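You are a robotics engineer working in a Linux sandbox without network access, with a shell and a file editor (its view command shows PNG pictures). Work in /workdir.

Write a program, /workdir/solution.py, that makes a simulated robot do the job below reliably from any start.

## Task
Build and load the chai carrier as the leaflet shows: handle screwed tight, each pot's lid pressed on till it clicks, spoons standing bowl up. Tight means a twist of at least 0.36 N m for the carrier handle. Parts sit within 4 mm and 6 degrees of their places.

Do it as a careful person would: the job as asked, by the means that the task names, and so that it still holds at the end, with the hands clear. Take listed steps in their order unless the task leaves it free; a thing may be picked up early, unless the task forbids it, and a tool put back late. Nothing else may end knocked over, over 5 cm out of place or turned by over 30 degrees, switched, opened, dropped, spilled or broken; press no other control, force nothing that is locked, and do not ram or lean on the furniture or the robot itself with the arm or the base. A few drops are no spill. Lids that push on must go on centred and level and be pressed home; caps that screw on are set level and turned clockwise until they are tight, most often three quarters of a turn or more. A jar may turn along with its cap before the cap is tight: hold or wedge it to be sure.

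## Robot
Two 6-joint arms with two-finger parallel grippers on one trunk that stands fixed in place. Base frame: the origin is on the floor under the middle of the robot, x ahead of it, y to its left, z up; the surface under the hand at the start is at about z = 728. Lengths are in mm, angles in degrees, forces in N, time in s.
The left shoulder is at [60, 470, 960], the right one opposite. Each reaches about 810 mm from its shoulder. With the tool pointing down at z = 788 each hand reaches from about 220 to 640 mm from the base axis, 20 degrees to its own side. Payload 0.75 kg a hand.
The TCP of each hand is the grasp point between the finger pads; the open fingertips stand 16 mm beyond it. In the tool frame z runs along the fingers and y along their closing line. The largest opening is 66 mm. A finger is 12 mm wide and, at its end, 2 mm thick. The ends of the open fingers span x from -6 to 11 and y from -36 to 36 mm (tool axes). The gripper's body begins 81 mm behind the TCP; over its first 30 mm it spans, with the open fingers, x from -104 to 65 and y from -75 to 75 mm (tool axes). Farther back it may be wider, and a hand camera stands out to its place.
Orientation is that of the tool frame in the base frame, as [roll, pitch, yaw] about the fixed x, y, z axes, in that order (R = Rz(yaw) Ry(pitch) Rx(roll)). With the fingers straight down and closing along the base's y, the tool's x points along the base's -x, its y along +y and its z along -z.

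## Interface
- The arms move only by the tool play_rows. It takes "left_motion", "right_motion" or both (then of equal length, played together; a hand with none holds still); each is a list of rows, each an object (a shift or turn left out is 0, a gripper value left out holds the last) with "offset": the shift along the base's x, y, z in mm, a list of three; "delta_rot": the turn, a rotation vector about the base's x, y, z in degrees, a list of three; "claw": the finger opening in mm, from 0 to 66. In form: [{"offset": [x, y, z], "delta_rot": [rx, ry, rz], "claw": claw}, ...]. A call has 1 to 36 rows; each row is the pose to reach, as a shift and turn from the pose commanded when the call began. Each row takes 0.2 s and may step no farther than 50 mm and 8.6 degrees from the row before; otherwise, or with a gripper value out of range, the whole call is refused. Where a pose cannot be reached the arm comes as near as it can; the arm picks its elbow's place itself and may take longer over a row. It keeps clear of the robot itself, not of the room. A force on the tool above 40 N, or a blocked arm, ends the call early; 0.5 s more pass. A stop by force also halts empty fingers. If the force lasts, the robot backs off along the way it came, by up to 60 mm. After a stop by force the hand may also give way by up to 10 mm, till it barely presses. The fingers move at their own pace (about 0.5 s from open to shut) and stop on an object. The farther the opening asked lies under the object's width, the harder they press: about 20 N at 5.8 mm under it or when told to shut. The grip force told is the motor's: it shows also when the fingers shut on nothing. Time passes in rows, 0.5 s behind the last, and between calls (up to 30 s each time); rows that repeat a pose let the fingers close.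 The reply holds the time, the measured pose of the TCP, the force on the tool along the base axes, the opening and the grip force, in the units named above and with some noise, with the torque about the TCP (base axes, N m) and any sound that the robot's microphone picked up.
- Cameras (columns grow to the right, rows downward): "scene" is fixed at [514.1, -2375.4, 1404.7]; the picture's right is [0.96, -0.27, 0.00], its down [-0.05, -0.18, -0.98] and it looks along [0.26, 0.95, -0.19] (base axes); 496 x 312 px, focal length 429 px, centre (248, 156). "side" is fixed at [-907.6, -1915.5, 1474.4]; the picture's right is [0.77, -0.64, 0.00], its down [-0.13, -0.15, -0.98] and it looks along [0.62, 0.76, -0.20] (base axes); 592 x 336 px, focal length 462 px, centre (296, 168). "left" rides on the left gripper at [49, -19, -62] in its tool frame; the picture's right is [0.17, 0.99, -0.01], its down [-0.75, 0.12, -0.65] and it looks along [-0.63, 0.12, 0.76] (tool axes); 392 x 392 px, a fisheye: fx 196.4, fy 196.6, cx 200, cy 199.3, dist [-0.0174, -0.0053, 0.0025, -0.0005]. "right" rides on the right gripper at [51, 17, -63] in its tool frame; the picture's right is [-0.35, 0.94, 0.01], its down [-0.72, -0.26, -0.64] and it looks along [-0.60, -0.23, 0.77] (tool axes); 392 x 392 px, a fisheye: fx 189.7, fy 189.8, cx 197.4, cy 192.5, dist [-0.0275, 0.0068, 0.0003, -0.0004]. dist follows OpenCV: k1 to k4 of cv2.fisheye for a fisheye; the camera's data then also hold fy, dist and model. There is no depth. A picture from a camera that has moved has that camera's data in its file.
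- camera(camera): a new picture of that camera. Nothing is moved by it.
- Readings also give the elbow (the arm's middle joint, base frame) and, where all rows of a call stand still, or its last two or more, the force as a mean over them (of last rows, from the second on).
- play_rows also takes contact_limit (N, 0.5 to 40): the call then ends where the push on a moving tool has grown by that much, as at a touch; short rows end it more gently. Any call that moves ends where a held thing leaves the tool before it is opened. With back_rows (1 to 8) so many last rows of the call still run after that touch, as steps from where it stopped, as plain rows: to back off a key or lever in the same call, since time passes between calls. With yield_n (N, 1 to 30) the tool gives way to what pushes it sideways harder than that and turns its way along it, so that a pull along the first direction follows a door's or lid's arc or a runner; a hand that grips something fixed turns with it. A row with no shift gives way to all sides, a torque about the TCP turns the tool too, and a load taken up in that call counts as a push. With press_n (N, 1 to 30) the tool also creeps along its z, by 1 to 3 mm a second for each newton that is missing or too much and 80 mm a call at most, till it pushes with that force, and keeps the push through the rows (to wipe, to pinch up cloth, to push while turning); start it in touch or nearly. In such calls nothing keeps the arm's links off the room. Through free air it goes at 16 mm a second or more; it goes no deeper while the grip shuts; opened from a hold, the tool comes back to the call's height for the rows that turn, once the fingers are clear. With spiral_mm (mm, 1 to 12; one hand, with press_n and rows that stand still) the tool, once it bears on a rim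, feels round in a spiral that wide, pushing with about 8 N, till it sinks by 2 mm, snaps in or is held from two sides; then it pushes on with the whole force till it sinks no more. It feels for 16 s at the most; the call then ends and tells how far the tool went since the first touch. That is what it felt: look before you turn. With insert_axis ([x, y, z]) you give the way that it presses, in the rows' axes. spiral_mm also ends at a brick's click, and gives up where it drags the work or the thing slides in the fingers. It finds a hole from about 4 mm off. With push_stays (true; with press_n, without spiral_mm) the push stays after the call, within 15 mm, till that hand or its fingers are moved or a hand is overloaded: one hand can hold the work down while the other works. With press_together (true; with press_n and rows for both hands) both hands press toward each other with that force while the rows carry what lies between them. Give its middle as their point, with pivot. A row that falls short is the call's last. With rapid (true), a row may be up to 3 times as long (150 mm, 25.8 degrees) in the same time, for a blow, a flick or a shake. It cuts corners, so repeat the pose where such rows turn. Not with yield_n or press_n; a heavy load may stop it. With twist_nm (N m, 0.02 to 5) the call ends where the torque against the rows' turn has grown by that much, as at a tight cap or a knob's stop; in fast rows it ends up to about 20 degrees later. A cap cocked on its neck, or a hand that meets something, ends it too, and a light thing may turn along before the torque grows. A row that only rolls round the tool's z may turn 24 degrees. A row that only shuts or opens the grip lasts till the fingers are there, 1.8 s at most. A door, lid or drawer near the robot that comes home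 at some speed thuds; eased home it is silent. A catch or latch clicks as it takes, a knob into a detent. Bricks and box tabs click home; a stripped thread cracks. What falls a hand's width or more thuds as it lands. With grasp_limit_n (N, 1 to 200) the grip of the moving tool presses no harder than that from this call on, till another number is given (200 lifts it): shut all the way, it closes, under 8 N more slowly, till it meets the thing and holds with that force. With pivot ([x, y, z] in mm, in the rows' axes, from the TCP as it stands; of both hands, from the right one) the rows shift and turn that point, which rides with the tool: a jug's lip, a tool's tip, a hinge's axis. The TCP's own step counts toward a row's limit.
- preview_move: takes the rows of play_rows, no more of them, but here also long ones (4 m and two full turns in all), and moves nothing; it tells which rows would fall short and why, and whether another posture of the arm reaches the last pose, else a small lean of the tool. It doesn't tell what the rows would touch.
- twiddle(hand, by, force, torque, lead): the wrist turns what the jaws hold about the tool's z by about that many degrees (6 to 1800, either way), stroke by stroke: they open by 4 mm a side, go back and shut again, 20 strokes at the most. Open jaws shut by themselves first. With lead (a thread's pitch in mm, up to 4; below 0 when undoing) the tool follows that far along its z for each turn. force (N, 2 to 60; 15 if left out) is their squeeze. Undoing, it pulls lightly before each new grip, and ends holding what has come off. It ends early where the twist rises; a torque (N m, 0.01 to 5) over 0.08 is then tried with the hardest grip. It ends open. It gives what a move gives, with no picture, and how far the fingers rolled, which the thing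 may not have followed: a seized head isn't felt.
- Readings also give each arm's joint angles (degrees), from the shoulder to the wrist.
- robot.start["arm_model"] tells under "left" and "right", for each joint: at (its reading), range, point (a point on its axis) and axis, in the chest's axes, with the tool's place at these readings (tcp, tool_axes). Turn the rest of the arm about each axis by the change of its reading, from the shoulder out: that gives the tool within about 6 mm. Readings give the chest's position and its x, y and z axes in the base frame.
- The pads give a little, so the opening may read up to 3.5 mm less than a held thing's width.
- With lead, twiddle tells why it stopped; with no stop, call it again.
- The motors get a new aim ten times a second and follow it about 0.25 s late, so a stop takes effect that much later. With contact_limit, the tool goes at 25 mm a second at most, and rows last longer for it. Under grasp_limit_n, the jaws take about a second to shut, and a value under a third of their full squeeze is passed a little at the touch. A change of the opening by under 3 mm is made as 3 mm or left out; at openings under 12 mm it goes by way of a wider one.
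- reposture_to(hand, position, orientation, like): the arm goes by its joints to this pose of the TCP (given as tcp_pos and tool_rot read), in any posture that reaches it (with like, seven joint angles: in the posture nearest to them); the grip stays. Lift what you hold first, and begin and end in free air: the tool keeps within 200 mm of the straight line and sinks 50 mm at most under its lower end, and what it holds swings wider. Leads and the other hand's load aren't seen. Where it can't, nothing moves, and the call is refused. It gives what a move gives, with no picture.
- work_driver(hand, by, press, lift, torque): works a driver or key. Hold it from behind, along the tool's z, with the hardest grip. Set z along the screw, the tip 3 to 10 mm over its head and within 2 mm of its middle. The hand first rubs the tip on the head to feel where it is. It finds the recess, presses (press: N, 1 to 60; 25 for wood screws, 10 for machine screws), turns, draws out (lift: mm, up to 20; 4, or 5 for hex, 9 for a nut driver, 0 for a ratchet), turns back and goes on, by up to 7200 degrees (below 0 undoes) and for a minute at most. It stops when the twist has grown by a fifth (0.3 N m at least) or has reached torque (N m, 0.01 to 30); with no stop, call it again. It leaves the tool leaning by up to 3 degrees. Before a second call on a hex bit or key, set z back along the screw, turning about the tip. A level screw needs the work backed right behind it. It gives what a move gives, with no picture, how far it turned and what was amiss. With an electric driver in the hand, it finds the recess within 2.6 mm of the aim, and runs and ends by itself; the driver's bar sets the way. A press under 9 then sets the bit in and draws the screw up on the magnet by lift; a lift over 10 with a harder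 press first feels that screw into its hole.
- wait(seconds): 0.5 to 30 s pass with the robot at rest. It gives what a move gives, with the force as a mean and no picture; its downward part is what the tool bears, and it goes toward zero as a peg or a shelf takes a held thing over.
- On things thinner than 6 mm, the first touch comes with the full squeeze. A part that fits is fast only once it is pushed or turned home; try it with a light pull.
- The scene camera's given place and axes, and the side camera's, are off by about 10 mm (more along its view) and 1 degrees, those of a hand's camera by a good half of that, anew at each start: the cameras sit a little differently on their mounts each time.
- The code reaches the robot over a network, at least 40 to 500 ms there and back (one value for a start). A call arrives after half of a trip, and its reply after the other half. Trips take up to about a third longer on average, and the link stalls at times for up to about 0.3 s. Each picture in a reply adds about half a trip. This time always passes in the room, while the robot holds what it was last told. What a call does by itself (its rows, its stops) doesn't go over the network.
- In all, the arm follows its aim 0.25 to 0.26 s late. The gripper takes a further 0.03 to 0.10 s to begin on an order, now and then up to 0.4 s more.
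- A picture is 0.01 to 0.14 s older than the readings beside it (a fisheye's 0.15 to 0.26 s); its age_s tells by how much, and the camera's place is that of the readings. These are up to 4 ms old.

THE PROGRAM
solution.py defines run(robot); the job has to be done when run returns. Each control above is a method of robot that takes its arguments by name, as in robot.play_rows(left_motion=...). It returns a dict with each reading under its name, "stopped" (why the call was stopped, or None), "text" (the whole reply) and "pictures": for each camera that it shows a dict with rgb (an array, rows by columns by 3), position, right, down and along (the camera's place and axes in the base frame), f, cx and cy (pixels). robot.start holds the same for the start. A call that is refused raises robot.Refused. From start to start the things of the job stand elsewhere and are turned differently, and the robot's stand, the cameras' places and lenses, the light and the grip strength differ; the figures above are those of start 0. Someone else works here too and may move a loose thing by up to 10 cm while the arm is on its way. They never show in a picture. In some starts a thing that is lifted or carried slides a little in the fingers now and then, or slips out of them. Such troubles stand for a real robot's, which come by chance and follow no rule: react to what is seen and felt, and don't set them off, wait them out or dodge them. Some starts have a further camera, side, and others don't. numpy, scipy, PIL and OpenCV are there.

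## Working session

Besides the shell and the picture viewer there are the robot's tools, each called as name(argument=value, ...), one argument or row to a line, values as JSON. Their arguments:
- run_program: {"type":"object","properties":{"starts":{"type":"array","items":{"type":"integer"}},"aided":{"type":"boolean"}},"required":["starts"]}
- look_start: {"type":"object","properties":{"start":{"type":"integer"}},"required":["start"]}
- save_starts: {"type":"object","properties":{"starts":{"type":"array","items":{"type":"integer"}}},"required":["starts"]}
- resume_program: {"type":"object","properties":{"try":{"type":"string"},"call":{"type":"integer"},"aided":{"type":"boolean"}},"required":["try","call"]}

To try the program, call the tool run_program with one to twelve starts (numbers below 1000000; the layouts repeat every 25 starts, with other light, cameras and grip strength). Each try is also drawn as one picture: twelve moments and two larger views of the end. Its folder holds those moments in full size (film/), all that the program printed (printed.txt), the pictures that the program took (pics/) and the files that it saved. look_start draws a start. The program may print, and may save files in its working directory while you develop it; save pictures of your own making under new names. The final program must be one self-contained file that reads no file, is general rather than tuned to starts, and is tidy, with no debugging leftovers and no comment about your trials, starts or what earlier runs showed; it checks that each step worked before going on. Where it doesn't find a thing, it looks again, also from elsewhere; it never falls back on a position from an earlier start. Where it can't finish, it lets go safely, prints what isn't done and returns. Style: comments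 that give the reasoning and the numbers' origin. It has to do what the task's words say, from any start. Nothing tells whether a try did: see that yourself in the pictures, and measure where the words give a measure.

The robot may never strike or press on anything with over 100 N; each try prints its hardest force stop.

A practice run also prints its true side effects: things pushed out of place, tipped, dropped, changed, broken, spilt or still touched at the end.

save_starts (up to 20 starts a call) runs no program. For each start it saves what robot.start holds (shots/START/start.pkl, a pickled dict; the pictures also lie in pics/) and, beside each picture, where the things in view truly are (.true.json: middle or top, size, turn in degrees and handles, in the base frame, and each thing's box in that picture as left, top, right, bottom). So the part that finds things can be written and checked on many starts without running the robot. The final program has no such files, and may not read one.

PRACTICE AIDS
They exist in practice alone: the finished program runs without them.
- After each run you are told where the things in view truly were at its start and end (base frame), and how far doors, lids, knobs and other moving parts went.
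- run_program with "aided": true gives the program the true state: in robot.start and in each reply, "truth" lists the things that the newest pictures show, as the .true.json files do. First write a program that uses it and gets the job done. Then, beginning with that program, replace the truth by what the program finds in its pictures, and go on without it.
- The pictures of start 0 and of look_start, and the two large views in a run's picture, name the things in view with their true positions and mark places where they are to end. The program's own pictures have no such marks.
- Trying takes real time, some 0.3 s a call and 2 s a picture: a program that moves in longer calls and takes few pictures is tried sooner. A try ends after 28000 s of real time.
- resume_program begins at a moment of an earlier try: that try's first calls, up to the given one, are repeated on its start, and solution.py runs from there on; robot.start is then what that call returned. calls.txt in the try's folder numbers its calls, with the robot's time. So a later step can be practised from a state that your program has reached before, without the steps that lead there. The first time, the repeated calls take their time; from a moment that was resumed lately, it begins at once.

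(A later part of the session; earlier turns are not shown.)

```bash
cd /workdir && cat src/70_skills.py
```

```text
# --------------------------------------------------------------------------------------
# Taking and placing.
# --------------------------------------------------------------------------------------
# Between flat pads a thing can slide down, or swing about the closing line. A swing that is
# tried may be off by half the step to the next; a spoon's thin tip needs the finest steps.
SLIPS = np.c_[tuple(combos((0, 6, 13), (0, 7, -7, 15, -15, 24, -24)))]
SPOON_SLIPS = np.c_[tuple(combos([0], np.arange(-21, 22, 1.5)))]


def pose_in_fingers(view, thing, guess):
    """The best Fit of a held thing. One view tells a lean poorly, and things seldom slip; so
    a slip counts only if clearly more of the outline fits with it, and less of it misses."""
    pads = view.tool @ shift([2.5, 0, 10 * (thing.kind not in ROUND)])
    slips, toll, slack, reaches = SLIPS, 4, (4, 0.8, 4, 1.5, 5, 1.5), (6, 4, 3, 2, 2)
    if thing.kind == "spoon":
        slips, toll, slack, reaches = SPOON_SLIPS, 10, (0.7, 0.7, 0.7, 0.7, 1, 10), (3, 2, 2)

    def fitted(slide, swing, slack, toll):
        start = shift(-slide * Z) @ pads @ turn(1, swing) @ inv(pads) @ guess
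        fit = Fit(thing.shape.outline, start, [view], slack, reaches, about=pads)
        score = (fit.share - 0.55) * fit.count  # a right pose has a share of 0.8, a wrong one 0.3
        if thing.kind == "spoon":  # its stem has to show up to the tip, and not beyond
            clearly = stands_out(view, apply(fit.pose, np.outer([3, 6, 9, 12, -7, -10, -13], Z)))[0]
            score += 30 * (clearly[:4].mean() - clearly[4:].min())
        return score - toll, fit

    fits = [fitted(0, 0, (2, 0.8, 2, 0.1, 0.1, 0.1) if thing.kind in ROUND else slack, 0)]
    fits += [fitted(slide, swing, slack, toll + 0.15 * (slide + abs(swing))) for slide, swing in slips]
    return max(fits, key=lambda pair: pair[0])[1]


def check_hold(room, arm):
    """Look how the thing sits in the fingers, and give the picture."""
    view, thing = arm.look(), arm.held
    record('prior', view.index, thing.name, view.tool @ arm.in_hand)  #DEV
    masked = copy.copy(view)
    if thing.kind == "spoon":  # a hole behind it looks like its tip
        for hole in [*apply(room.one("block").pose, BLOCK_HOLES + 30 * Z), *apply(room.one("plate").pose, SPOON_HOLES)]:
            masked.clear = masked.clear & 1 - view.cover(ring(hole, 4.5, 8)[:, :3], 1)
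    fit = pose_in_fingers(masked, thing, view.tool @ arm.in_hand)
    note('hold', thing.name, fit.share, fit.count, untwist(inv(view.tool) @ fit.pose @ inv(arm.in_hand)), arm.width)  #DEV
    if fit.share > 0.4:
        arm.in_hand = inv(view.tool) @ fit.pose
    thing.pose = view.tool @ arm.in_hand
    record('hold', view.index, thing.name, thing.pose)  #DEV
    return view


def look_closely(room, arm, thing):
    """Make sure that a thing is where it is thought to be, and measure it anew."""
    views, slack, about = [arm.look()], None, None
    if thing.stands_in_hole:  # the block shows its place better than the thin spoon does
        block = room.one("block")
        found = refit(block, views, room.resting())
        if found.merit > 1:
            for standing in [spoon for spoon in room.loose("spoon") if spoon.stands_in_hole] + [block]:
                standing.pose = found.pose @ inv(block.pose) @ standing.pose
        slack, about = (0.3, 0.3, 0.3, 1.2, 1.2, 8), apply(thing.pose, 20 * Z)
    found = refit(thing, views, room.resting(), slack, about)
    if found.merit < 1.4 and not thing.stands_in_hole:
        found = refit_widely(thing, views, room.resting())
    note('seen', thing.name, found.merit, untwist(shift(-thing.middle) @ found.pose @ inv(thing.pose) @ shift(thing.middle)))  #DEV
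    record('seen', views[0].index, thing.name, found.pose)  #DEV
    if found.merit < 1:
        raise Trouble(f"the {thing.name} is not where it should be")
    thing.pose = found.pose


def get_ready(room, plan):
    room.in_work = plan.thing
    if plan.cost == np.inf:
        raise Trouble(f"no hand can get at the {plan.thing.name}")
    if not plan.arm.partner.held:
        room.park(plan.arm.partner)
    plan.arm.grip(plan.opening)


def grasp(room, plan):
    """Go to a thing, look once more, and close the fingers on it."""
    thing, arm, grip = plan.thing, plan.arm, plan.grip
    note('PLAN', thing.name, arm.side, plan.final, plan.cost, 180 - lean(thing.pose @ grip), 180 - lean(plan.target @ grip), origin(grip), origin(plan.target))  #DEV
    get_ready(room, plan)
    room.travel(arm, arm.solve(thing.pose @ grip @ shift(-BACK * Z))[0])
    look_closely(room, arm, thing)
    goal = thing.pose @ grip
    arm.settle(goal @ shift(-36 * Z), within=1.5)
    arm.move(goal, step=8)
    arm.settle(goal, within=1.2, tries=2)
    note('at', untwist(inv(goal) @ arm.pose))  #DEV
    if norm(origin(arm.pose) - origin(goal)) > 7:
        raise Trouble(f"the fingers met something on their way to the {thing.name}")
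    width = arm.grip(0)
    note('width', width, untwist(inv(goal) @ arm.pose))  #DEV
    if not max(plan.width - 5, 1.5) < width < plan.width + 4:
        raise Trouble(f"the fingers closed to {width} mm on the {thing.name}")
    arm.held, arm.held_width, arm.in_hand, arm.taken_from = thing, width, inv(arm.pose) @ thing.pose, thing.pose
    arm.in_hand[1, 3] = inv(plan.grip)[1, 3]  # the fingers have centred it


def pushing(arm, force):
    """The change of the motors' aims that makes the hand push with a force."""
    slope = slopes_of(lambda q: origin(arm.true_pose(q)), arm.q)[1]
    return np.degrees(np.degrees(force @ slope) / 1000 / JOINT_STIFFNESS)


def enter(arm, rim):
    """Lower what is held through the pose at which it meets the rim of its seat. Where it
    lands on the rim, feel round in widening circles with a light push till it sinks. Not so
    with a spoon: its tip would stick, and it would only swing in the fingers."""
    radii = {"spoon": (), "lid": (1.2, 2.2, 3.2)}.get(arm.held.kind, (1.0, 1.8, 2.6, 3.5, 4.5))
    arm.settle(shift(3.5 * Z) @ rim, within=0.6)
    note('over', origin(arm.pose) - origin(rim))  #DEV
    arm.move(shift(-6.5 * Z) @ rim, step=2.5)
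    for radius in (*radii, None):
        off = origin(arm.pose) - origin(rim)
        note('enter', radius, off, *feel(arm)[:1])  #DEV
        if off[2] < -3.8 or radius is None:
            break
        spots = np.vstack([radius * heading(np.arange(0, 361, 40) + 100 * radius), 0 * Z])
        arm.follow(arm.solve(shift(spots + off[2] * Z) @ rim)[0], effort=pushing(arm, -4 * Z))
    if off[2] > 0:  # it met the rim early, so it hangs that much lower than was thought
        arm.in_hand = inv(arm.pose) @ shift(-(off[2] + 1) * Z) @ arm.pose @ arm.in_hand
    return off[2] < -3.8


def lower(arm, goal, beyond=3.0):
    """Go down till what is held rests, a little at a time so that nothing is forced. Gives
    how far above the goal the hand has stopped."""
    height = (origin(arm.pose) - origin(goal))[2]
    for aim in np.linspace(height, -beyond, int(abs(height) / 15) + 2)[1:]:
        arm.move(shift(aim * Z) @ goal, step=5)
        height = (origin(arm.pose) - origin(goal))[2]
        if height > aim + 6:
            break
    return height


def centre(arm, goal):
    """A glass has some 3 mm of play in its hole. Where the hand has strayed in setting it
    down, ease it up and set it down again, aiming off by as much."""
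    aim = 0 * Z
    for _ in range(4):
        off = origin(arm.pose) - origin(goal)
        if norm(off[:2]) < 1:
            break
        aim = aim - 0.7 * off * [1, 1, 0]
        arm.move(shift(aim + (off[2] + 4) * Z) @ goal)
        arm.move(shift(aim + min(off[2] - 1.5, -1) * Z) @ goal, step=3)


# A spoon is let go once its tip is 5 mm into the socket, since the hand has no room lower down.
SPOON_SEAT, SPOON_SLIDE = 6.0, 8.0
THREAD_START = PLATE_SEAT + 5  # the handle drops this far onto the stud before it has to be turned
# How far above its seat a part meets the rim of the hole, the stud, or the pot.
ENTRY = {"glass": PLATE_SEAT - TRAY_FLOOR, "pot": PLATE_SEAT - TRAY_FLOOR, "spoon": PLATE_SEAT - SPOON_SEAT - SPOON_SLIDE,
         "sleeve": STUD_TOP - TRAY_FLOOR, "handle": STUD_TOP - THREAD_START, "lid": 8}


def best_place(room, arm, targets, obstacles=None):
    """Which of the targets suits the way that the thing is held."""
    hold = copy.copy(GRIPS[arm.held.kind])
    hold.poses, hold.widths = inv(arm.in_hand)[None], np.array([arm.width])
    hold.openings = np.minimum(hold.widths + 12, WIDE_OPEN)
    costs = rate(room, arm, arm.held, hold, targets, room.obstacles() if obstacles is None else obstacles)[:, 0]
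    if costs.min(initial=np.inf) == np.inf:
        raise Trouble(f"the {arm.held.name} cannot be placed as it is held")
    return targets[costs.argmin()]


def hover(room, arm, seats):
    """Bring what is held over its seat, and look at both till nothing is left to correct.
    Gives the seat, turned as suits the hand."""
    base, kind, seen = room.one("base"), arm.held.kind, False
    above = (ENTRY[kind] + (30 if kind == "spoon" else 14)) * Z  # its tip has to show clear of the hole
    aside = 0 * Z
    for _ in range(5):
        seat = inv(base.pose) @ best_place(room, arm, base.pose @ seats)
        seats = seats[axis_of(seats, 0) @ axis_of(seat, 0) > 0.8]
        room.travel(arm, arm.solve(base.pose @ shift(aside + above) @ seat @ inv(arm.in_hand))[0])
        view = check_hold(room, arm)
        seen |= locate_carrier(room, [view], origin(seat) + ENTRY[kind] * Z)
        record('carrier', view.index, room.top_of_carrier().name, room.top_of_carrier().pose)  #DEV
        left = untwist(inv(base.pose @ shift(above) @ seat) @ arm.held.pose)
        if seen and norm(left[:3]) < 8 and norm(left[3:]) < 5:
            return seat
        if aside.any() and not seen:
            raise Trouble("the carrier is not where it was")
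        aside = 35 * Z * (not seen)  # from higher up it hides less of the carrier
    raise Trouble(f"the {arm.held.name} does not keep still in the fingers")


def release(arm):
    """Open a little and draw the fingers back, as far as the arm can."""
    if arm.held:
        arm.let_go()
    arm.grip(arm.width + 12)
    for back in (BACK, BACK * 0.7, BACK * 0.4):
        path = arm.straight(arm.pose @ shift(-back * Z), step=10)
        if path:
            arm.follow(path)
            break


def pick(room, plan):
    grasp(room, plan)
    plan.arm.move(shift(STROKE[plan.thing.kind] * Z) @ plan.arm.pose, step=10)
    check_hold(room, plan.arm)


# Where the hand aims at each try at a hole: twice where it is seen, then round about that.
AIMS = [0 * Z, 0 * Z, *(2.0 * heading(np.array([0, 120, 240, 60, 180, 300])))]


def put_down(room, arm, target):
    """Set what is held on the table, or a spoon back into its block."""
    thing = arm.held
    depth = 30 * (thing.kind == "spoon" and lean(target) < 20)
    for aim in AIMS if depth else AIMS[:1]:
        room.travel(arm, arm.solve(shift((depth + 20) * Z) @ target @ inv(arm.in_hand))[0])
        check_hold(room, arm)
        goal = shift(aim) @ target @ inv(arm.in_hand)
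        down = (not depth or enter(arm, shift(depth * Z) @ goal)) and lower(arm, goal) < 7
        note('put', origin(arm.pose) - origin(goal))  #DEV
        if down:
            release(arm)
            thing.pose = target
            return look_closely(room, arm, thing)
        arm.move(shift(20 * Z) @ arm.pose, step=10)
    raise Trouble(f"something is in the way of the {thing.name}")


def make_room(room, thing, targets):
    """A plan that moves the loose part which keeps the hands from a thing, or None."""
    others = [other for other in room.things if other.kind in ROUND and other.seat is None and other is not thing]
    for other in sorted(others, key=lambda other: norm(other.middle - thing.middle))[:4]:
        room.things.remove(other)
        freed = Plan(room, thing, targets, relay=True)
        # It goes neither into that hand's way again, nor into the way that the carrier will slide.
        taken = np.vstack([room.obstacles(), rod(thing.middle, apply(thing.pose @ freed.grip, -HAND * Z), 80, 20),
                           rod(room.centre, origin(room.one("base").pose), 180, 20)])
        room.things.append(other)
        spots = free_spots(room, other, taken) if freed.cost < np.inf else []
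        if len(spots):
            plan = Plan(room, other, (spots[:, None] @ ANY_TURN[::2]).reshape(-1, 4, 4))
            if plan.cost < np.inf:
                plan.final = False
                return plan


def fetch(room, thing, seats):
    """Take a part in a grip that suits one of the seats; if need be, by way of other spots, or
    after moving another. Gives the arm that holds it."""
    for _ in range(5):
        targets = room.one("base").pose @ seats
        plan = Plan(room, thing, targets, relay=True)
        if plan.cost == np.inf:
            plan = make_room(room, thing, targets) or plan
        if plan.final:
            pick(room, plan)
            return plan.arm
        if plan.thing.stands_in_hole:
            spin = inv(thing.pose) @ plan.target
            grasp(room, plan)
            plan.arm.move(thing.pose @ spin @ inv(plan.arm.in_hand))
            release(plan.arm)
        else:
            pick(room, plan)
            put_down(room, plan.arm, plan.target)
    raise Trouble(f"no grip on the {thing.name} leads to its place")


def choose(room, name, targets):
    """Of like parts that suit the targets about equally, one from the right: the glasses'
    holes that are left for later are hard to reach from there."""
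    loose = room.loose(name)
    if not loose:
        raise Trouble(f"no loose {name} is to be seen")
    return loose[0] if len(loose) == 1 else min(
        loose, key=lambda thing: min(Plan(room, thing, targets).cost, 9) + thing.middle[1] / 200)


def insert(room, name, spot):
    """Fetch a part and lower it into its seat at a spot of the carrier."""
    if any(thing.seat is not None and norm(origin(thing.seat) - spot) < 10 for thing in room.all(name)):
        return
    slide = SPOON_SLIDE * Z * (name == "spoon")
    seats = shift(spot + slide) @ ANY_TURN
    thing = choose(room, name, room.one("base").pose @ seats)
    arm = fetch(room, thing, seats)
    for aim in AIMS:
        seat = hover(room, arm, seats)
        goal = shift(aim) @ room.one("base").pose @ seat @ inv(arm.in_hand)
        rim = shift(ENTRY[thing.kind] * Z) @ goal
        arm.heard = ""
        home = enter(arm, rim)
        if home and thing.kind == "lid":
            press_on(arm)
        elif home:
            beyond = 0.5 if thing.kind == "spoon" else 3
            home = lower(arm, goal, beyond) < max(4, 0.2 * ENTRY[thing.kind])
        if home and thing.kind == "handle":  # beside the stud it sinks too, by tipping the plate
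            home = locate_carrier(room, [arm.look()])
        if home and thing.kind in ("glass", "pot"):
            centre(arm, goal)
        note('down', home, origin(arm.pose) - origin(goal), rel(thing.kind, spot))  #DEV
        if home:
            thing.seat = shift(-slide) @ seat
            release(arm)
            return inspect(room, thing, [arm.look()])
        arm.move(shift(14 * Z) @ rim, step=8)
    raise Trouble(f"the {thing.name} does not go into its place")


def press_on(arm):
    """Press a lid ever harder till it snaps home, which takes 25 N at most."""
    def snapped():
        return "snap" in arm.heard or "click" in arm.heard

    start = arm.pose
    for force in (5, 10, 14, 18, 22, 26, 30):
        note('press', force, origin(arm.pose) - origin(start), *feel(arm)[:2])  #DEV
        if snapped() or arm.reply[arm.side + "_wrist_force"][2] > 33:  # the robot stops at 40
            break
        arm.follow([arm.q], effort=pushing(arm, -force * Z))
    arm.guess_command()  # ease off outright: a hard push may have reset the command unannounced
    arm.fix_command()
    note('eased', origin(arm.pose) - origin(start), *feel(arm)[:2])  #DEV
    if not snapped():
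        arm.move(shift(25 * Z) @ start, step=8)
        raise Trouble(f"the {arm.held.name} does not click home")


def spoon_shows(room, spoon, views):
    """How clearly a spoon is seen to stand in its hole: about 1.2 if it does, 0.4 if not."""
    foot = origin(spoon.pose)
    others = [other for other in room.resting() if other is not spoon]
    return spoon_at(foot, views, others).merit * np.max(stems(views, patch(foot, 3), room.table))


def inspect(room, thing, views):
    """Make sure that a part which was felt to go home also sits in its seat, within the
    task's 4 mm and 6 degrees. One that is clearly seen out of it counts as loose again."""
    locate_carrier(room, views, origin(thing.seat))
    thing.pose = room.one("base").pose @ thing.seat
    seated = refit(thing, views, room.resting(), (0.5, 0.5, 0.5, 0.3, 0.3, 10), reaches=(3, 2))
    found = refit(thing, views, room.resting(), (5, 5, 5, 4, 4, 10))
    note('INSPECT', thing.name, seated.merit, found.merit, found.in_view, found.middle - thing.middle, lean(found.pose), rel(thing.kind, origin(thing.seat)))  #DEV
    record('seen', views[0].index, thing.name, found.pose)  #DEV
    astray = found.merit > max(1.4, 2 * seated.merit) and (norm(found.middle - thing.middle) > 4 or lean(found.pose) > 6)
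    if thing.kind == "handle":  # it topples unless it is on the stud
        astray |= max(found.merit, seated.merit) < 0.8
    elif thing.kind == "spoon":  # so does a spoon, but it is harder to see: if in doubt, look from elsewhere
        note('spoon shows', spoon_shows(room, thing, views))  #DEV
        astray = spoon_shows(room, thing, views) < 0.55 and spoon_shows(room, thing, look_round(room, thing.middle)) < 0.6
    if astray:
        thing.pose, thing.seat = found.pose, None
        raise Trouble(f"the {thing.name} does not sit in its place")
```

```bash
cd /workdir && cat src/80_job.py src/90_run.py
```

```text
# --------------------------------------------------------------------------------------
# The job.
# --------------------------------------------------------------------------------------
CARRIER_BODY = box((-165, 165), (-77, 77), (0, PLATE_SEAT))
LOADED_CARRIER = np.vstack([SHAPES["base"].spheres, rod(40 * Z, 150 * Z, 6, 10), spheres(ring(174 * Z, 32, 16)[:, :3], 9)]
                           + [rod(hole + 30 * Z, hole + 75 * Z, 29, 15) for hole in BIG_HOLES]
                           + [rod(hole + 40 * Z, hole + 115 * Z, 12, 10) for hole in SPOON_HOLES])


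def apart(a, b):
    return norm((origin(a) - origin(b))[:2])


def sink_plate(room, arm, target):
    """Lower the plate over the stud and then the pins; tells whether it got there. Where it
    lands on them it is stirred, aimed 5 mm deeper, which makes some 2 N. A harder push tips it
    in the fingers while the hand sinks on, so only the camera can tell how far it has got."""
    plate = arm.held
    for height in (60, 36, 36, 36):
        room.travel(arm, arm.solve(shift(height * Z) @ target @ inv(arm.in_hand))[0])
        check_hold(room, arm)
        if height < 40 and lean(plate.pose) < 3:
            break
    hand = inv(level(plate.pose, origin(plate.pose)[2])) @ arm.pose  # a slight sag is left as it is
    arm.settle(shift(32 * Z) @ target @ hand, within=0.6)
    circles = [shift(radius * heading(np.arange(0, 361, 40))) for radius in (1, 1.6, 2.2, 3)]
    turns = [turn(2, angle * np.array([0.5, 1, 0, -0.5, -1])) for angle in (0.6, 1.2, 2)]
    for top, stirs in ((STUD_TOP, circles), (PIN_TOP, turns)):
        landed = top + 3 - PLATE_SEAT  # the plate is 3 mm thick
        goal = shift((landed - 5) * Z) @ target
        for stir in (*stirs, None):
            arm.move(shift(-1.5 * Z) @ goal @ hand, step=2.5)
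            check_hold(room, arm)
            note('SINK', landed, (origin(arm.pose) - origin(target @ hand)), untwist(inv(target) @ plate.pose), rel('ring plate'))  #DEV
            if (origin(plate.pose) - origin(target))[2] < landed - 2:
                break
            if stir is None or lean(plate.pose) > 10:
                arm.move(shift(36 * Z) @ target @ hand, step=5)
                return False
            arm.follow(arm.solve(goal @ stir @ hand)[0])
    arm.move(target @ hand, step=2.5)
    return True


def lift_plate(room, plan, sagging):
    """Lift the plate till its lowest edge is clear of the rest. One that is to sag is held
    lightly meanwhile, so that it does so now, with that edge on the rest, and not on the way."""
    arm, plate, loosest = plan.arm, plan.thing, 20
    grasp(room, plan)
    for _ in range(10):
        if apply(plate.pose, plate.shape.corners)[:, 2].min() < room.table + PLATE_REST + 8:
            arm.move(shift(25 * Z) @ arm.pose, step=5, grasp_limit_n=20 if sagging else 200)
        elif sagging and lean(arm.in_hand) > 180 - 34 and loosest > 8:
            loosest -= 4
            arm.grip(0, grasp_limit_n=loosest)
        else:
            break
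        check_hold(room, arm)
    arm.grip(0, grasp_limit_n=200)


def fit_plate(room):
    """The held plate hides the base, so the empty hand goes there first to measure it. From
    then on the other hand's camera tells by how much the base has moved."""
    base, plate = room.one("base"), room.one("plate")
    seats = shift(PLATE_SEAT * Z) @ HALF_TURN
    sagging = min(arm.strength() for arm in room.arms) < FIRM_GRIP
    plan = Plan(room, plate, base.pose @ seats, grips=SAGGING_GRIPS if sagging else None)
    arm, views = plan.arm, []
    find_carrier(room, arm.partner)
    watched = base.pose
    get_ready(room, plan)
    for rise in (85, 35):
        room.travel(arm, room.raised(arm, arm.solve(plan.target @ plan.end_grip)[0], rise)[-1])
        views.append(arm.look())
    if not locate_carrier(room, views, STUD_TOP * Z):
        raise Trouble("the base is not where it was")
    correction = base.pose @ inv(watched)
    note('correction', sagging, untwist(inv(watched) @ base.pose))  #DEV
    lift_plate(room, plan, sagging)
    aside = arm.q
    for aim in AIMS:
        room.travel(arm, aside)
        find_carrier(room, arm.partner)
        room.park(arm.partner)
        note('watched', untwist(inv(watched) @ base.pose), tsay('base'))  #DEV
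        move_carrier(room, correction @ (base.pose if apart(base.pose, watched) > 1.5 else watched))
        target = best_place(room, arm, base.pose @ seats)
        if sink_plate(room, arm, shift(aim) @ target):
            break
    else:
        raise Trouble("the plate does not go over the stud and the pins")
    release(arm)
    found = refit(Thing("plate", target), [arm.look()], slack=(6, 6, 6, 4, 4, 4), reaches=(10, 8, 6, 4, 3, 2))
    plate.pose, off = found.pose, untwist(inv(target) @ found.pose)
    note('INSPECT plate', found.merit, off, rel('ring plate'))  #DEV
    if found.merit < 1 or abs(off[2]) > 4.5 or norm(off[3:5]) > 2.5:  # on one pin it would lean by 3 degrees
        raise Trouble("the plate does not lie flat on the sleeve")
    plate.seat = inv(base.pose) @ target
    move_carrier(room, level(plate.pose @ inv(plate.seat), origin(base.pose)[2]))


def straight_way(start, goal, step):
    return np.array([between(start, goal, part) for part in np.linspace(0, 1, int(apart(start, goal) / step) + 2)])


def tow_way(room, goal):
    """Poses by which the carrier slides to about the goal, keeping as far as it can from
    what stands beside its way, and the least gap. Found stage by stage on a lattice."""
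    line = straight_way(room.one("base").pose, goal, 8)
    side, yaw = combos(np.arange(-60, 61, 4), np.arange(-22.5, 23, 1.5))
    poses = line[:, None] @ shift(np.outer(side, X)) @ turn(2, yaw)
    others = room.obstacles(room.carrier() + room.all("rest"))
    gaps = np.array([clearance(row, [CARRIER_BODY], others) for row in poses])
    costs = np.exp(-gaps / 4) + 0.01 * ((side / 30)**2 + (yaw / 10)**2)

    def excess(arm, points, reach):
        return np.maximum(norm((points - origin(arm.shoulder))[..., :2]) - reach, 0)

    # In the end, one hand has to stand upright over the stud, and one that reaches the spoons
    # has to get round behind the handle. The reaches follow from the arm's links.
    ends, spoons = poses[-1], room.one("block").middle
    costs[-1] = 4 * costs[-1] + 0.1 * np.min([excess(arm, origin(ends), 555) for arm in room.arms], 0) + 0.02 * np.min(
        [excess(arm, spoons, 740) + excess(arm, origin(ends @ shift([-150 * arm.sign, 58, 0])), 530) for arm in room.arms], 0)
    steps = cdist(*[np.c_[side / 4, yaw / 1.5]] * 2)
    steps = np.where(steps < 1.5, 0.004 * steps, np.inf)
    total, came = np.where((side == 0) & (yaw == 0), 0, np.inf), []
    for cost in costs[1:]:
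        came.append((total + steps).argmin(1))
        total = (total + steps).min(1) + cost
    way = [total.argmin()]
    for before in came[::-1]:
        way.insert(0, before[way[0]])
    return poses[np.arange(len(way)), way], gaps[np.arange(len(way)), way].min()


def slide_carrier(room, arm, way, hand):
    """Take the hand along with the carrier, keeping its pose in the carrier's axes."""
    q, ok = arm.solve(way @ hand)
    if not ok.all():
        raise Trouble("the carrier's way is out of reach")
    arm.follow(q[1:])
    arm.follow([2 * q[-1] - arm.q])  # the soft arm lags under the drag: go on by as much
    note('towed', untwist(inv(arm.true_pose(q[-1])) @ arm.pose), tsay('base'), tsay('handle'))  #DEV
    arm.follow([arm.q])
    move_carrier(room, level(arm.pose @ inv(hand), room.table))


def rest_spots(room, stations, spots=None):
    """Where the plate's rest may go, on the given spots or anywhere free, and what will be in
    the way there once the loaded carrier is at the stations."""
    rest = room.one("rest")
    later = np.vstack([room.obstacles(room.carrier() + [rest])]
                      + [spheres(apply(pose, LOADED_CARRIER[:, :3]), LOADED_CARRIER[:, 3]) for pose in stations])
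    if spots is None:
        spots = free_spots(room, rest, later, 4)
    return (spots[:, None] @ HALF_TURN).reshape(-1, 4, 4), later


def move_rest(room, stations, spots=None):
    spots, later = rest_spots(room, stations, spots)
    plan = Plan(room, room.one("rest"), spots, later=later)
    pick(room, plan)
    put_down(room, plan.arm, plan.target)


def bring_near(room):
    """The base stands too far off for an upright hand, so it takes the place of the rest: one
    hand holds the rest up while the other pulls the carrier by its plate."""
    base, plate = room.one("base"), room.one("plate")
    if not room.homes:
        room.wanted["rest"] = 1
        take_stock(room, [view for arm in room.arms for view in room.look_at(arm, room.centre)], patch(room.centre, 200))
        room.homes = {name: level(room.one(name).pose, room.table) for name in ("rest", "base")}
    near, far = room.homes["rest"], room.homes["base"]
    # Nearer than x = 358, a hand would not fit between the carrier and the robot's deck.
    goal = between(near, far, max(358 - origin(near)[0], 0) / (origin(far) - origin(near))[0])
    rest, (way, gap) = room.one("rest"), tow_way(room, goal)
    note('tow gap', gap)  #DEV
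    if apart(way[0], way[-1]) < 25:
        return
    spots, later = rest_spots(room, way[-1:])
    others = room.obstacles(room.carrier() + [rest])
    lift, tow = min(((Plan(room, rest, spots, [arm], later),
                      Plan(room, plate, way[-1:] @ plate.seat, [arm.partner], others, grips=WEB_GRIPS))
                     for arm in room.arms), key=lambda plans: plans[0].cost + plans[1].cost)
    pick(room, lift)
    room.park(lift.arm)
    grasp(room, tow)
    slide_carrier(room, tow.arm, way, inv(way[0]) @ tow.arm.pose)
    release(tow.arm)
    if not locate_carrier(room, [tow.arm.look()]) or apart(base.pose, way[-1]) > 25:
        raise Trouble("the carrier has not come along")
    room.park(tow.arm)
    spots, later = rest_spots(room, [base.pose])
    put_down(room, lift.arm, best_place(room, lift.arm, np.vstack([spots, [lift.target]]), later))


def pushing_hands(plate, best):
    """Poses of the shut fingers in touch with the plate's near edge: at the best spot along
    it, or else at those where the load leaves most room."""
    hands = Grips(*[([x, -84, -11], np.arange(20, 161, 10), TILTS[1:9], 16, 0, 0, abs(x - best) / 15)
                    for x in (best, 0, -85, 85)])
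    for _ in range(4):
        gaps = clearance(hands.poses, finger_pieces(0), rod([-120, -74, -2], [120, -74, -2], 0, 2))
        hands.poses = shift(np.outer(gaps, Y)) @ hands.poses
    hands.poses = inv(plate.seat) @ shift(PLATE_SEAT * Z) @ hands.poses  # the plate may lie either way round
    return hands


def push_toward(room, home):
    """Push the carrier on by 80 mm at most, along a line through its middle. A line that passes
    beside the middle steers it, as if its friction acted 130 mm out."""
    base, plate = room.one("base"), room.one("plate")
    x, y, _, _, _, yaw = untwist(inv(base.pose) @ home)
    slant = np.clip(x / y, -0.35, 0.35)  # more, and the fingers would slide along the edge
    way = base.pose @ shift(np.outer(np.linspace(-12, min(y - 4, 80), 12), [slant, 1, 0]))
    hands = pushing_hands(plate, -74 * slant + np.clip(130**2 * np.radians(yaw) / max(y, 100), -25, 25))
    plan = Plan(room, plate, way[-1:] @ plate.seat, later=room.obstacles(room.carrier()), grips=hands)
    note('PUSH', plan.arm.side, plan.cost, x, y, yaw, 180 - lean(plan.grip), bearing(axis_of(plan.grip)), origin(plan.grip))  #DEV
    if plan.cost == np.inf:
        raise Trouble("no hand can get at the carrier's edge")
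    arm, hand = plan.arm, plate.seat @ plan.grip
    room.park(arm.partner)
    arm.grip(0)
    room.travel(arm, arm.solve(shift(30 * Z) @ way[0] @ hand)[0])
    arm.settle(way[0] @ hand, within=2.5, tries=2)
    slide_carrier(room, arm, way, hand)
    arm.move(base.pose @ shift([0, -25, 25]) @ hand, step=10)
    find_carrier(room)


def put_back(room):
    """Push the carrier home, since a grip on the handle might work it loose; then bring the
    rest home. The task allows 50 mm, of which half is left for errors."""
    base, rest, homes = room.one("base"), room.one("rest"), room.homes
    for _ in range(6):
        if apply(inv(base.pose), origin(homes["base"]))[1] < 18:
            break
        way = straight_way(base.pose, homes["base"], 40)
        if clearance(way, [CARRIER_BODY], rest.spheres()).min() < 0:
            move_rest(room, [*(way @ shift(12 * X)), *(way @ shift(-12 * X)), base.pose @ shift(-50 * Y)])
        push_toward(room, homes["base"])
    if apart(base.pose, homes["base"]) > 40:
        raise Trouble("the carrier has not got back to its place")
    if apart(rest.pose, homes["rest"]) > 30:
        spots = homes["rest"] @ shift(box((0, -15, 15), (0, -15, 15), [0]))
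        gaps = clearance(spots, rest.shape.pieces, room.obstacles([rest]))
        move_rest(room, [base.pose], spots[:1] if gaps[0] > 20 else spots[gaps >= min(gaps.max(), 6)])


# The task asks for 0.36 N m. The wrist's own friction reads as 0.1 more, and a margin is added.
TIGHT = 0.62
PITCH = 1.25  # an M8 thread


def turn_bar(arm):
    """One stroke clockwise, a call at a time since a thread comes tight within a few degrees.
    Gives the twist at its end."""
    arm.follow([arm.q], effort=pushing(arm, -3 * Z))
    twist_felt = 0.0
    while twist_felt < TIGHT and arm.q[5] < 156:
        arm.play([arm.command @ turn(2, min(16 if twist_felt < 0.2 else 2.5, 160 - arm.q[5]))])
        twist_felt = arm.reply[arm.side + "_torque"][2]
        if twist_felt > .17: note('twist', arm.q[5], *feel(arm), tsay('handle'), tsay('base'))  #DEV
    arm.follow([arm.q - 0.5 * np.eye(6)[5]])
    return twist_felt


def on_bar(arm, handle):
    """The upright grip on the handle's bar that leaves the wrist most room to turn it."""
    grips = [frame(apply(handle.pose, (BAR_HEIGHT + 2) * Z), -Z, way * axis_of(handle.pose, 0)) for way in (1, -1)]
    q, ok = arm.solve(np.array(grips))
    return grips[np.where(ok & (q[:, 5] > -160), q[:, 5], np.inf).argmin()]


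def stand_handle(room, handle, height, along):
    """Note how high the handle stands on the stud, and which way its bar points."""
    base = room.one("base")
    handle.seat = shift(height * Z) @ turn(2, bearing(along) - bearing(axis_of(base.pose, 0)))
    handle.pose = base.pose @ handle.seat


def find_bar(room, arm, handle):
    """Look how the handle stands on the stud; it may have turned any way."""
    views, height = [arm.look()], origin(handle.seat)[2]
    found = max((refit(Thing("handle", handle.pose @ turn(2, yaw)), views, slack=(5, 5, 3, 1, 1, 12))
                 for yaw in range(0, 180, 9)), key=lambda found: found.merit)
    note('bar', found.merit, apply(inv(room.one("base").pose), origin(found.pose)), bearing(axis_of(found.pose, 0)), tsay('handle'))  #DEV
    record('seen', views[0].index, 'handle', found.pose)  #DEV
    if found.merit < 1:
        if height > PLATE_SEAT:  # it has not been turned yet, so it may have toppled
            handle.seat, room.in_work = None, handle
        raise Trouble("the handle is not seen on the stud")
    stand_handle(room, handle, height, axis_of(found.pose, 0))
    handle.pose = found.pose


def screw_on_handle(room):
    """One hand holds the carrier by its plate while the other turns the bar from above."""
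    insert(room, "handle", THREAD_START * Z)
    handle, plate = room.one("handle"), room.one("plate")
    arm = room.nearest_arm(handle.middle)
    holder = arm.partner
    room.fixtures.append(rod(apply(handle.pose, 270 * Z), apply(handle.pose, 370 * Z), 130, 30))  # the turning hand
    plan = Plan(room, plate, plate.pose[None], [holder], grips=WEB_GRIPS)
    room.fixtures.pop()
    grasp(room, plan)
    arm.grip(44)
    room.travel(arm, arm.solve(shift(BACK * Z) @ on_bar(arm, handle))[0])
    find_bar(room, arm, handle)
    goal = on_bar(arm, handle)
    room.travel(arm, arm.solve(shift(BACK * Z) @ goal)[0])
    for _ in range(14):  # half a turn each; the thread is about four turns long
        arm.move(goal, step=10)
        arm.settle(goal, within=1.2, tries=2)
        if not 13 < arm.grip(0) < 23:
            raise Trouble("the fingers missed the handle's bar")
        begin = arm.q[5]
        tight = turn_bar(arm) >= TIGHT
        note('stroke', arm.q[5], origin(arm.pose) - origin(goal), *feel(arm), tsay('handle'), tsay('base'))  #DEV
        goal = goal @ turn(2, arm.q[5] - begin) @ shift((arm.q[5] - begin) / 360 * PITCH * Z)
        stand_handle(room, handle, PLATE_SEAT, axis_of(goal, 0))
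        arm.grip(44)
        arm.move(shift(32 * Z) @ goal, step=12)
        if tight:
            break
        arm.follow(np.linspace(arm.q, arm.q - 180 * np.eye(6)[5], 24))
        goal = goal @ turn(2, 180)
    release(holder)
    move_carrier(room, plate.pose @ inv(plate.seat))
    if not tight:
        raise Trouble("the handle turns but does not come tight")


# The leaflet's steps. Far holes are filled before near ones, which would be in the hand's way.
POTS = (("white", 40), ("green", -40))
STEPS = [
    ("the sleeve on the stud", insert, "sleeve", TRAY_FLOOR * Z),
    ("the ring plate on the base", fit_plate),
    ("the carrier within reach", bring_near),
    ("the handle screwed on tight", screw_on_handle),
    *[(f"glass {i + 1} in its hole", insert, "glass", spot)
      for i, spot in enumerate(box((50, -50, -128), (40, -40), [TRAY_FLOOR]))],
    *[(f"the {colour} pot in its hole", insert, colour + " pot", [128, y, TRAY_FLOOR]) for colour, y in POTS],
    *[(f"the {colour} lid pressed on", insert, colour + " lid", [128, y, 66]) for colour, y in POTS],
    *[(f"the {which} spoon in its hole", insert, "spoon", [0, y, SPOON_SEAT]) for which, y in (("far", 58), ("near", -58))],
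    ("the carrier and the plate's rest back in their places", put_back),
]


# --------------------------------------------------------------------------------------
# Running the steps, and recovering from trouble.
# --------------------------------------------------------------------------------------
def set_aside(room, arm):
    """Put what is held back where it came from, or else on any free spot."""
    thing = arm.held
    turns = ANY_TURN if thing.kind in ROUND else HALF_TURN
    spots = arm.taken_from[None]
    if thing.kind not in ("plate", "spoon"):  # these two go nowhere but on their rest or block
        spots = spots[clearance(spots, thing.shape.pieces, room.obstacles()) > 0]
        spots = np.vstack([spots, free_spots(room, thing, room.obstacles())])
    put_down(room, arm, best_place(room, arm, (spots[:, None] @ turns).reshape(-1, 4, 4)))


def set_down_anyhow(room, arm):
    """The last resort: go over the spot that the thing came from, if there is a way, and lower
    it till it rests on whatever is below."""
    arm.guess_command()
    arm.fix_command()
    q, ok = arm.solve(shift(np.outer((30, 70, 120, 200), Z)) @ arm.taken_from @ inv(arm.in_hand))
    for goal in [goal for goal in q[ok] if room.route(arm, goal) is not None][:1]:
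        room.travel(arm, goal)
    lowest = apply(arm.pose @ arm.in_hand, arm.held.shape.corners)[:, 2].min()
    lower(arm, shift((room.table - lowest) * Z) @ arm.pose)
    release(arm)


def clear_hands(room):
    """Let go of everything without dropping it, and take the hands away."""
    for arm in sorted(room.arms, key=lambda arm: bool(arm.held and arm.held.seat is None)):
        for unload in (set_aside, set_aside, set_down_anyhow, set_down_anyhow):
            try:
                if arm.held and arm.held.seat is None:
                    unload(room, arm)
                elif not room.is_parked(arm):
                    release(arm)
                room.park(arm)
                break
            except (Trouble, arm.robot.Refused) as trouble:
                print(f"While clearing the {arm.side} hand: {trouble}.")
                room.failed.append(arm.pose)


TRIES = 5


def attempt(robot, room, what, step, *args):
    """Do a step; after trouble, let go, see how things stand now, and try again."""
    for tries in range(TRIES):
        try:
            if tries and room.ground is not None:
                look_again(room, everywhere=tries > 1)
            step(room, *args)
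            checkpoint(room)  #DEV
            room.failed = []
            return True
        except (Trouble, robot.Refused) as trouble:
            print(f"Trouble with {what}: {trouble}.")
            note('TROUBLE at', '>'.join(f.name for f in traceback.extract_tb(trouble.__traceback__)[1:]))  #DEV
            room.failed += [arm.pose for arm in room.arms if not room.is_parked(arm)]
            clear_hands(room)
    return False


def run(robot):
    room = Room(robot)
    steps = [("the parts found", prepare)] + STEPS
    room, steps = resume(robot, room, steps)  #DEV
    while steps and attempt(robot, room, *steps[0]):
        steps.pop(0)
    if len(steps) > 1 and room.homes and attempt(robot, room, *steps[-1]):  # tidy up all the same
        steps.pop()
    clear_hands(room)
    print("Not done: " + "; ".join(step[0] for step in steps) + "." if steps else "The carrier is built and loaded.")
```

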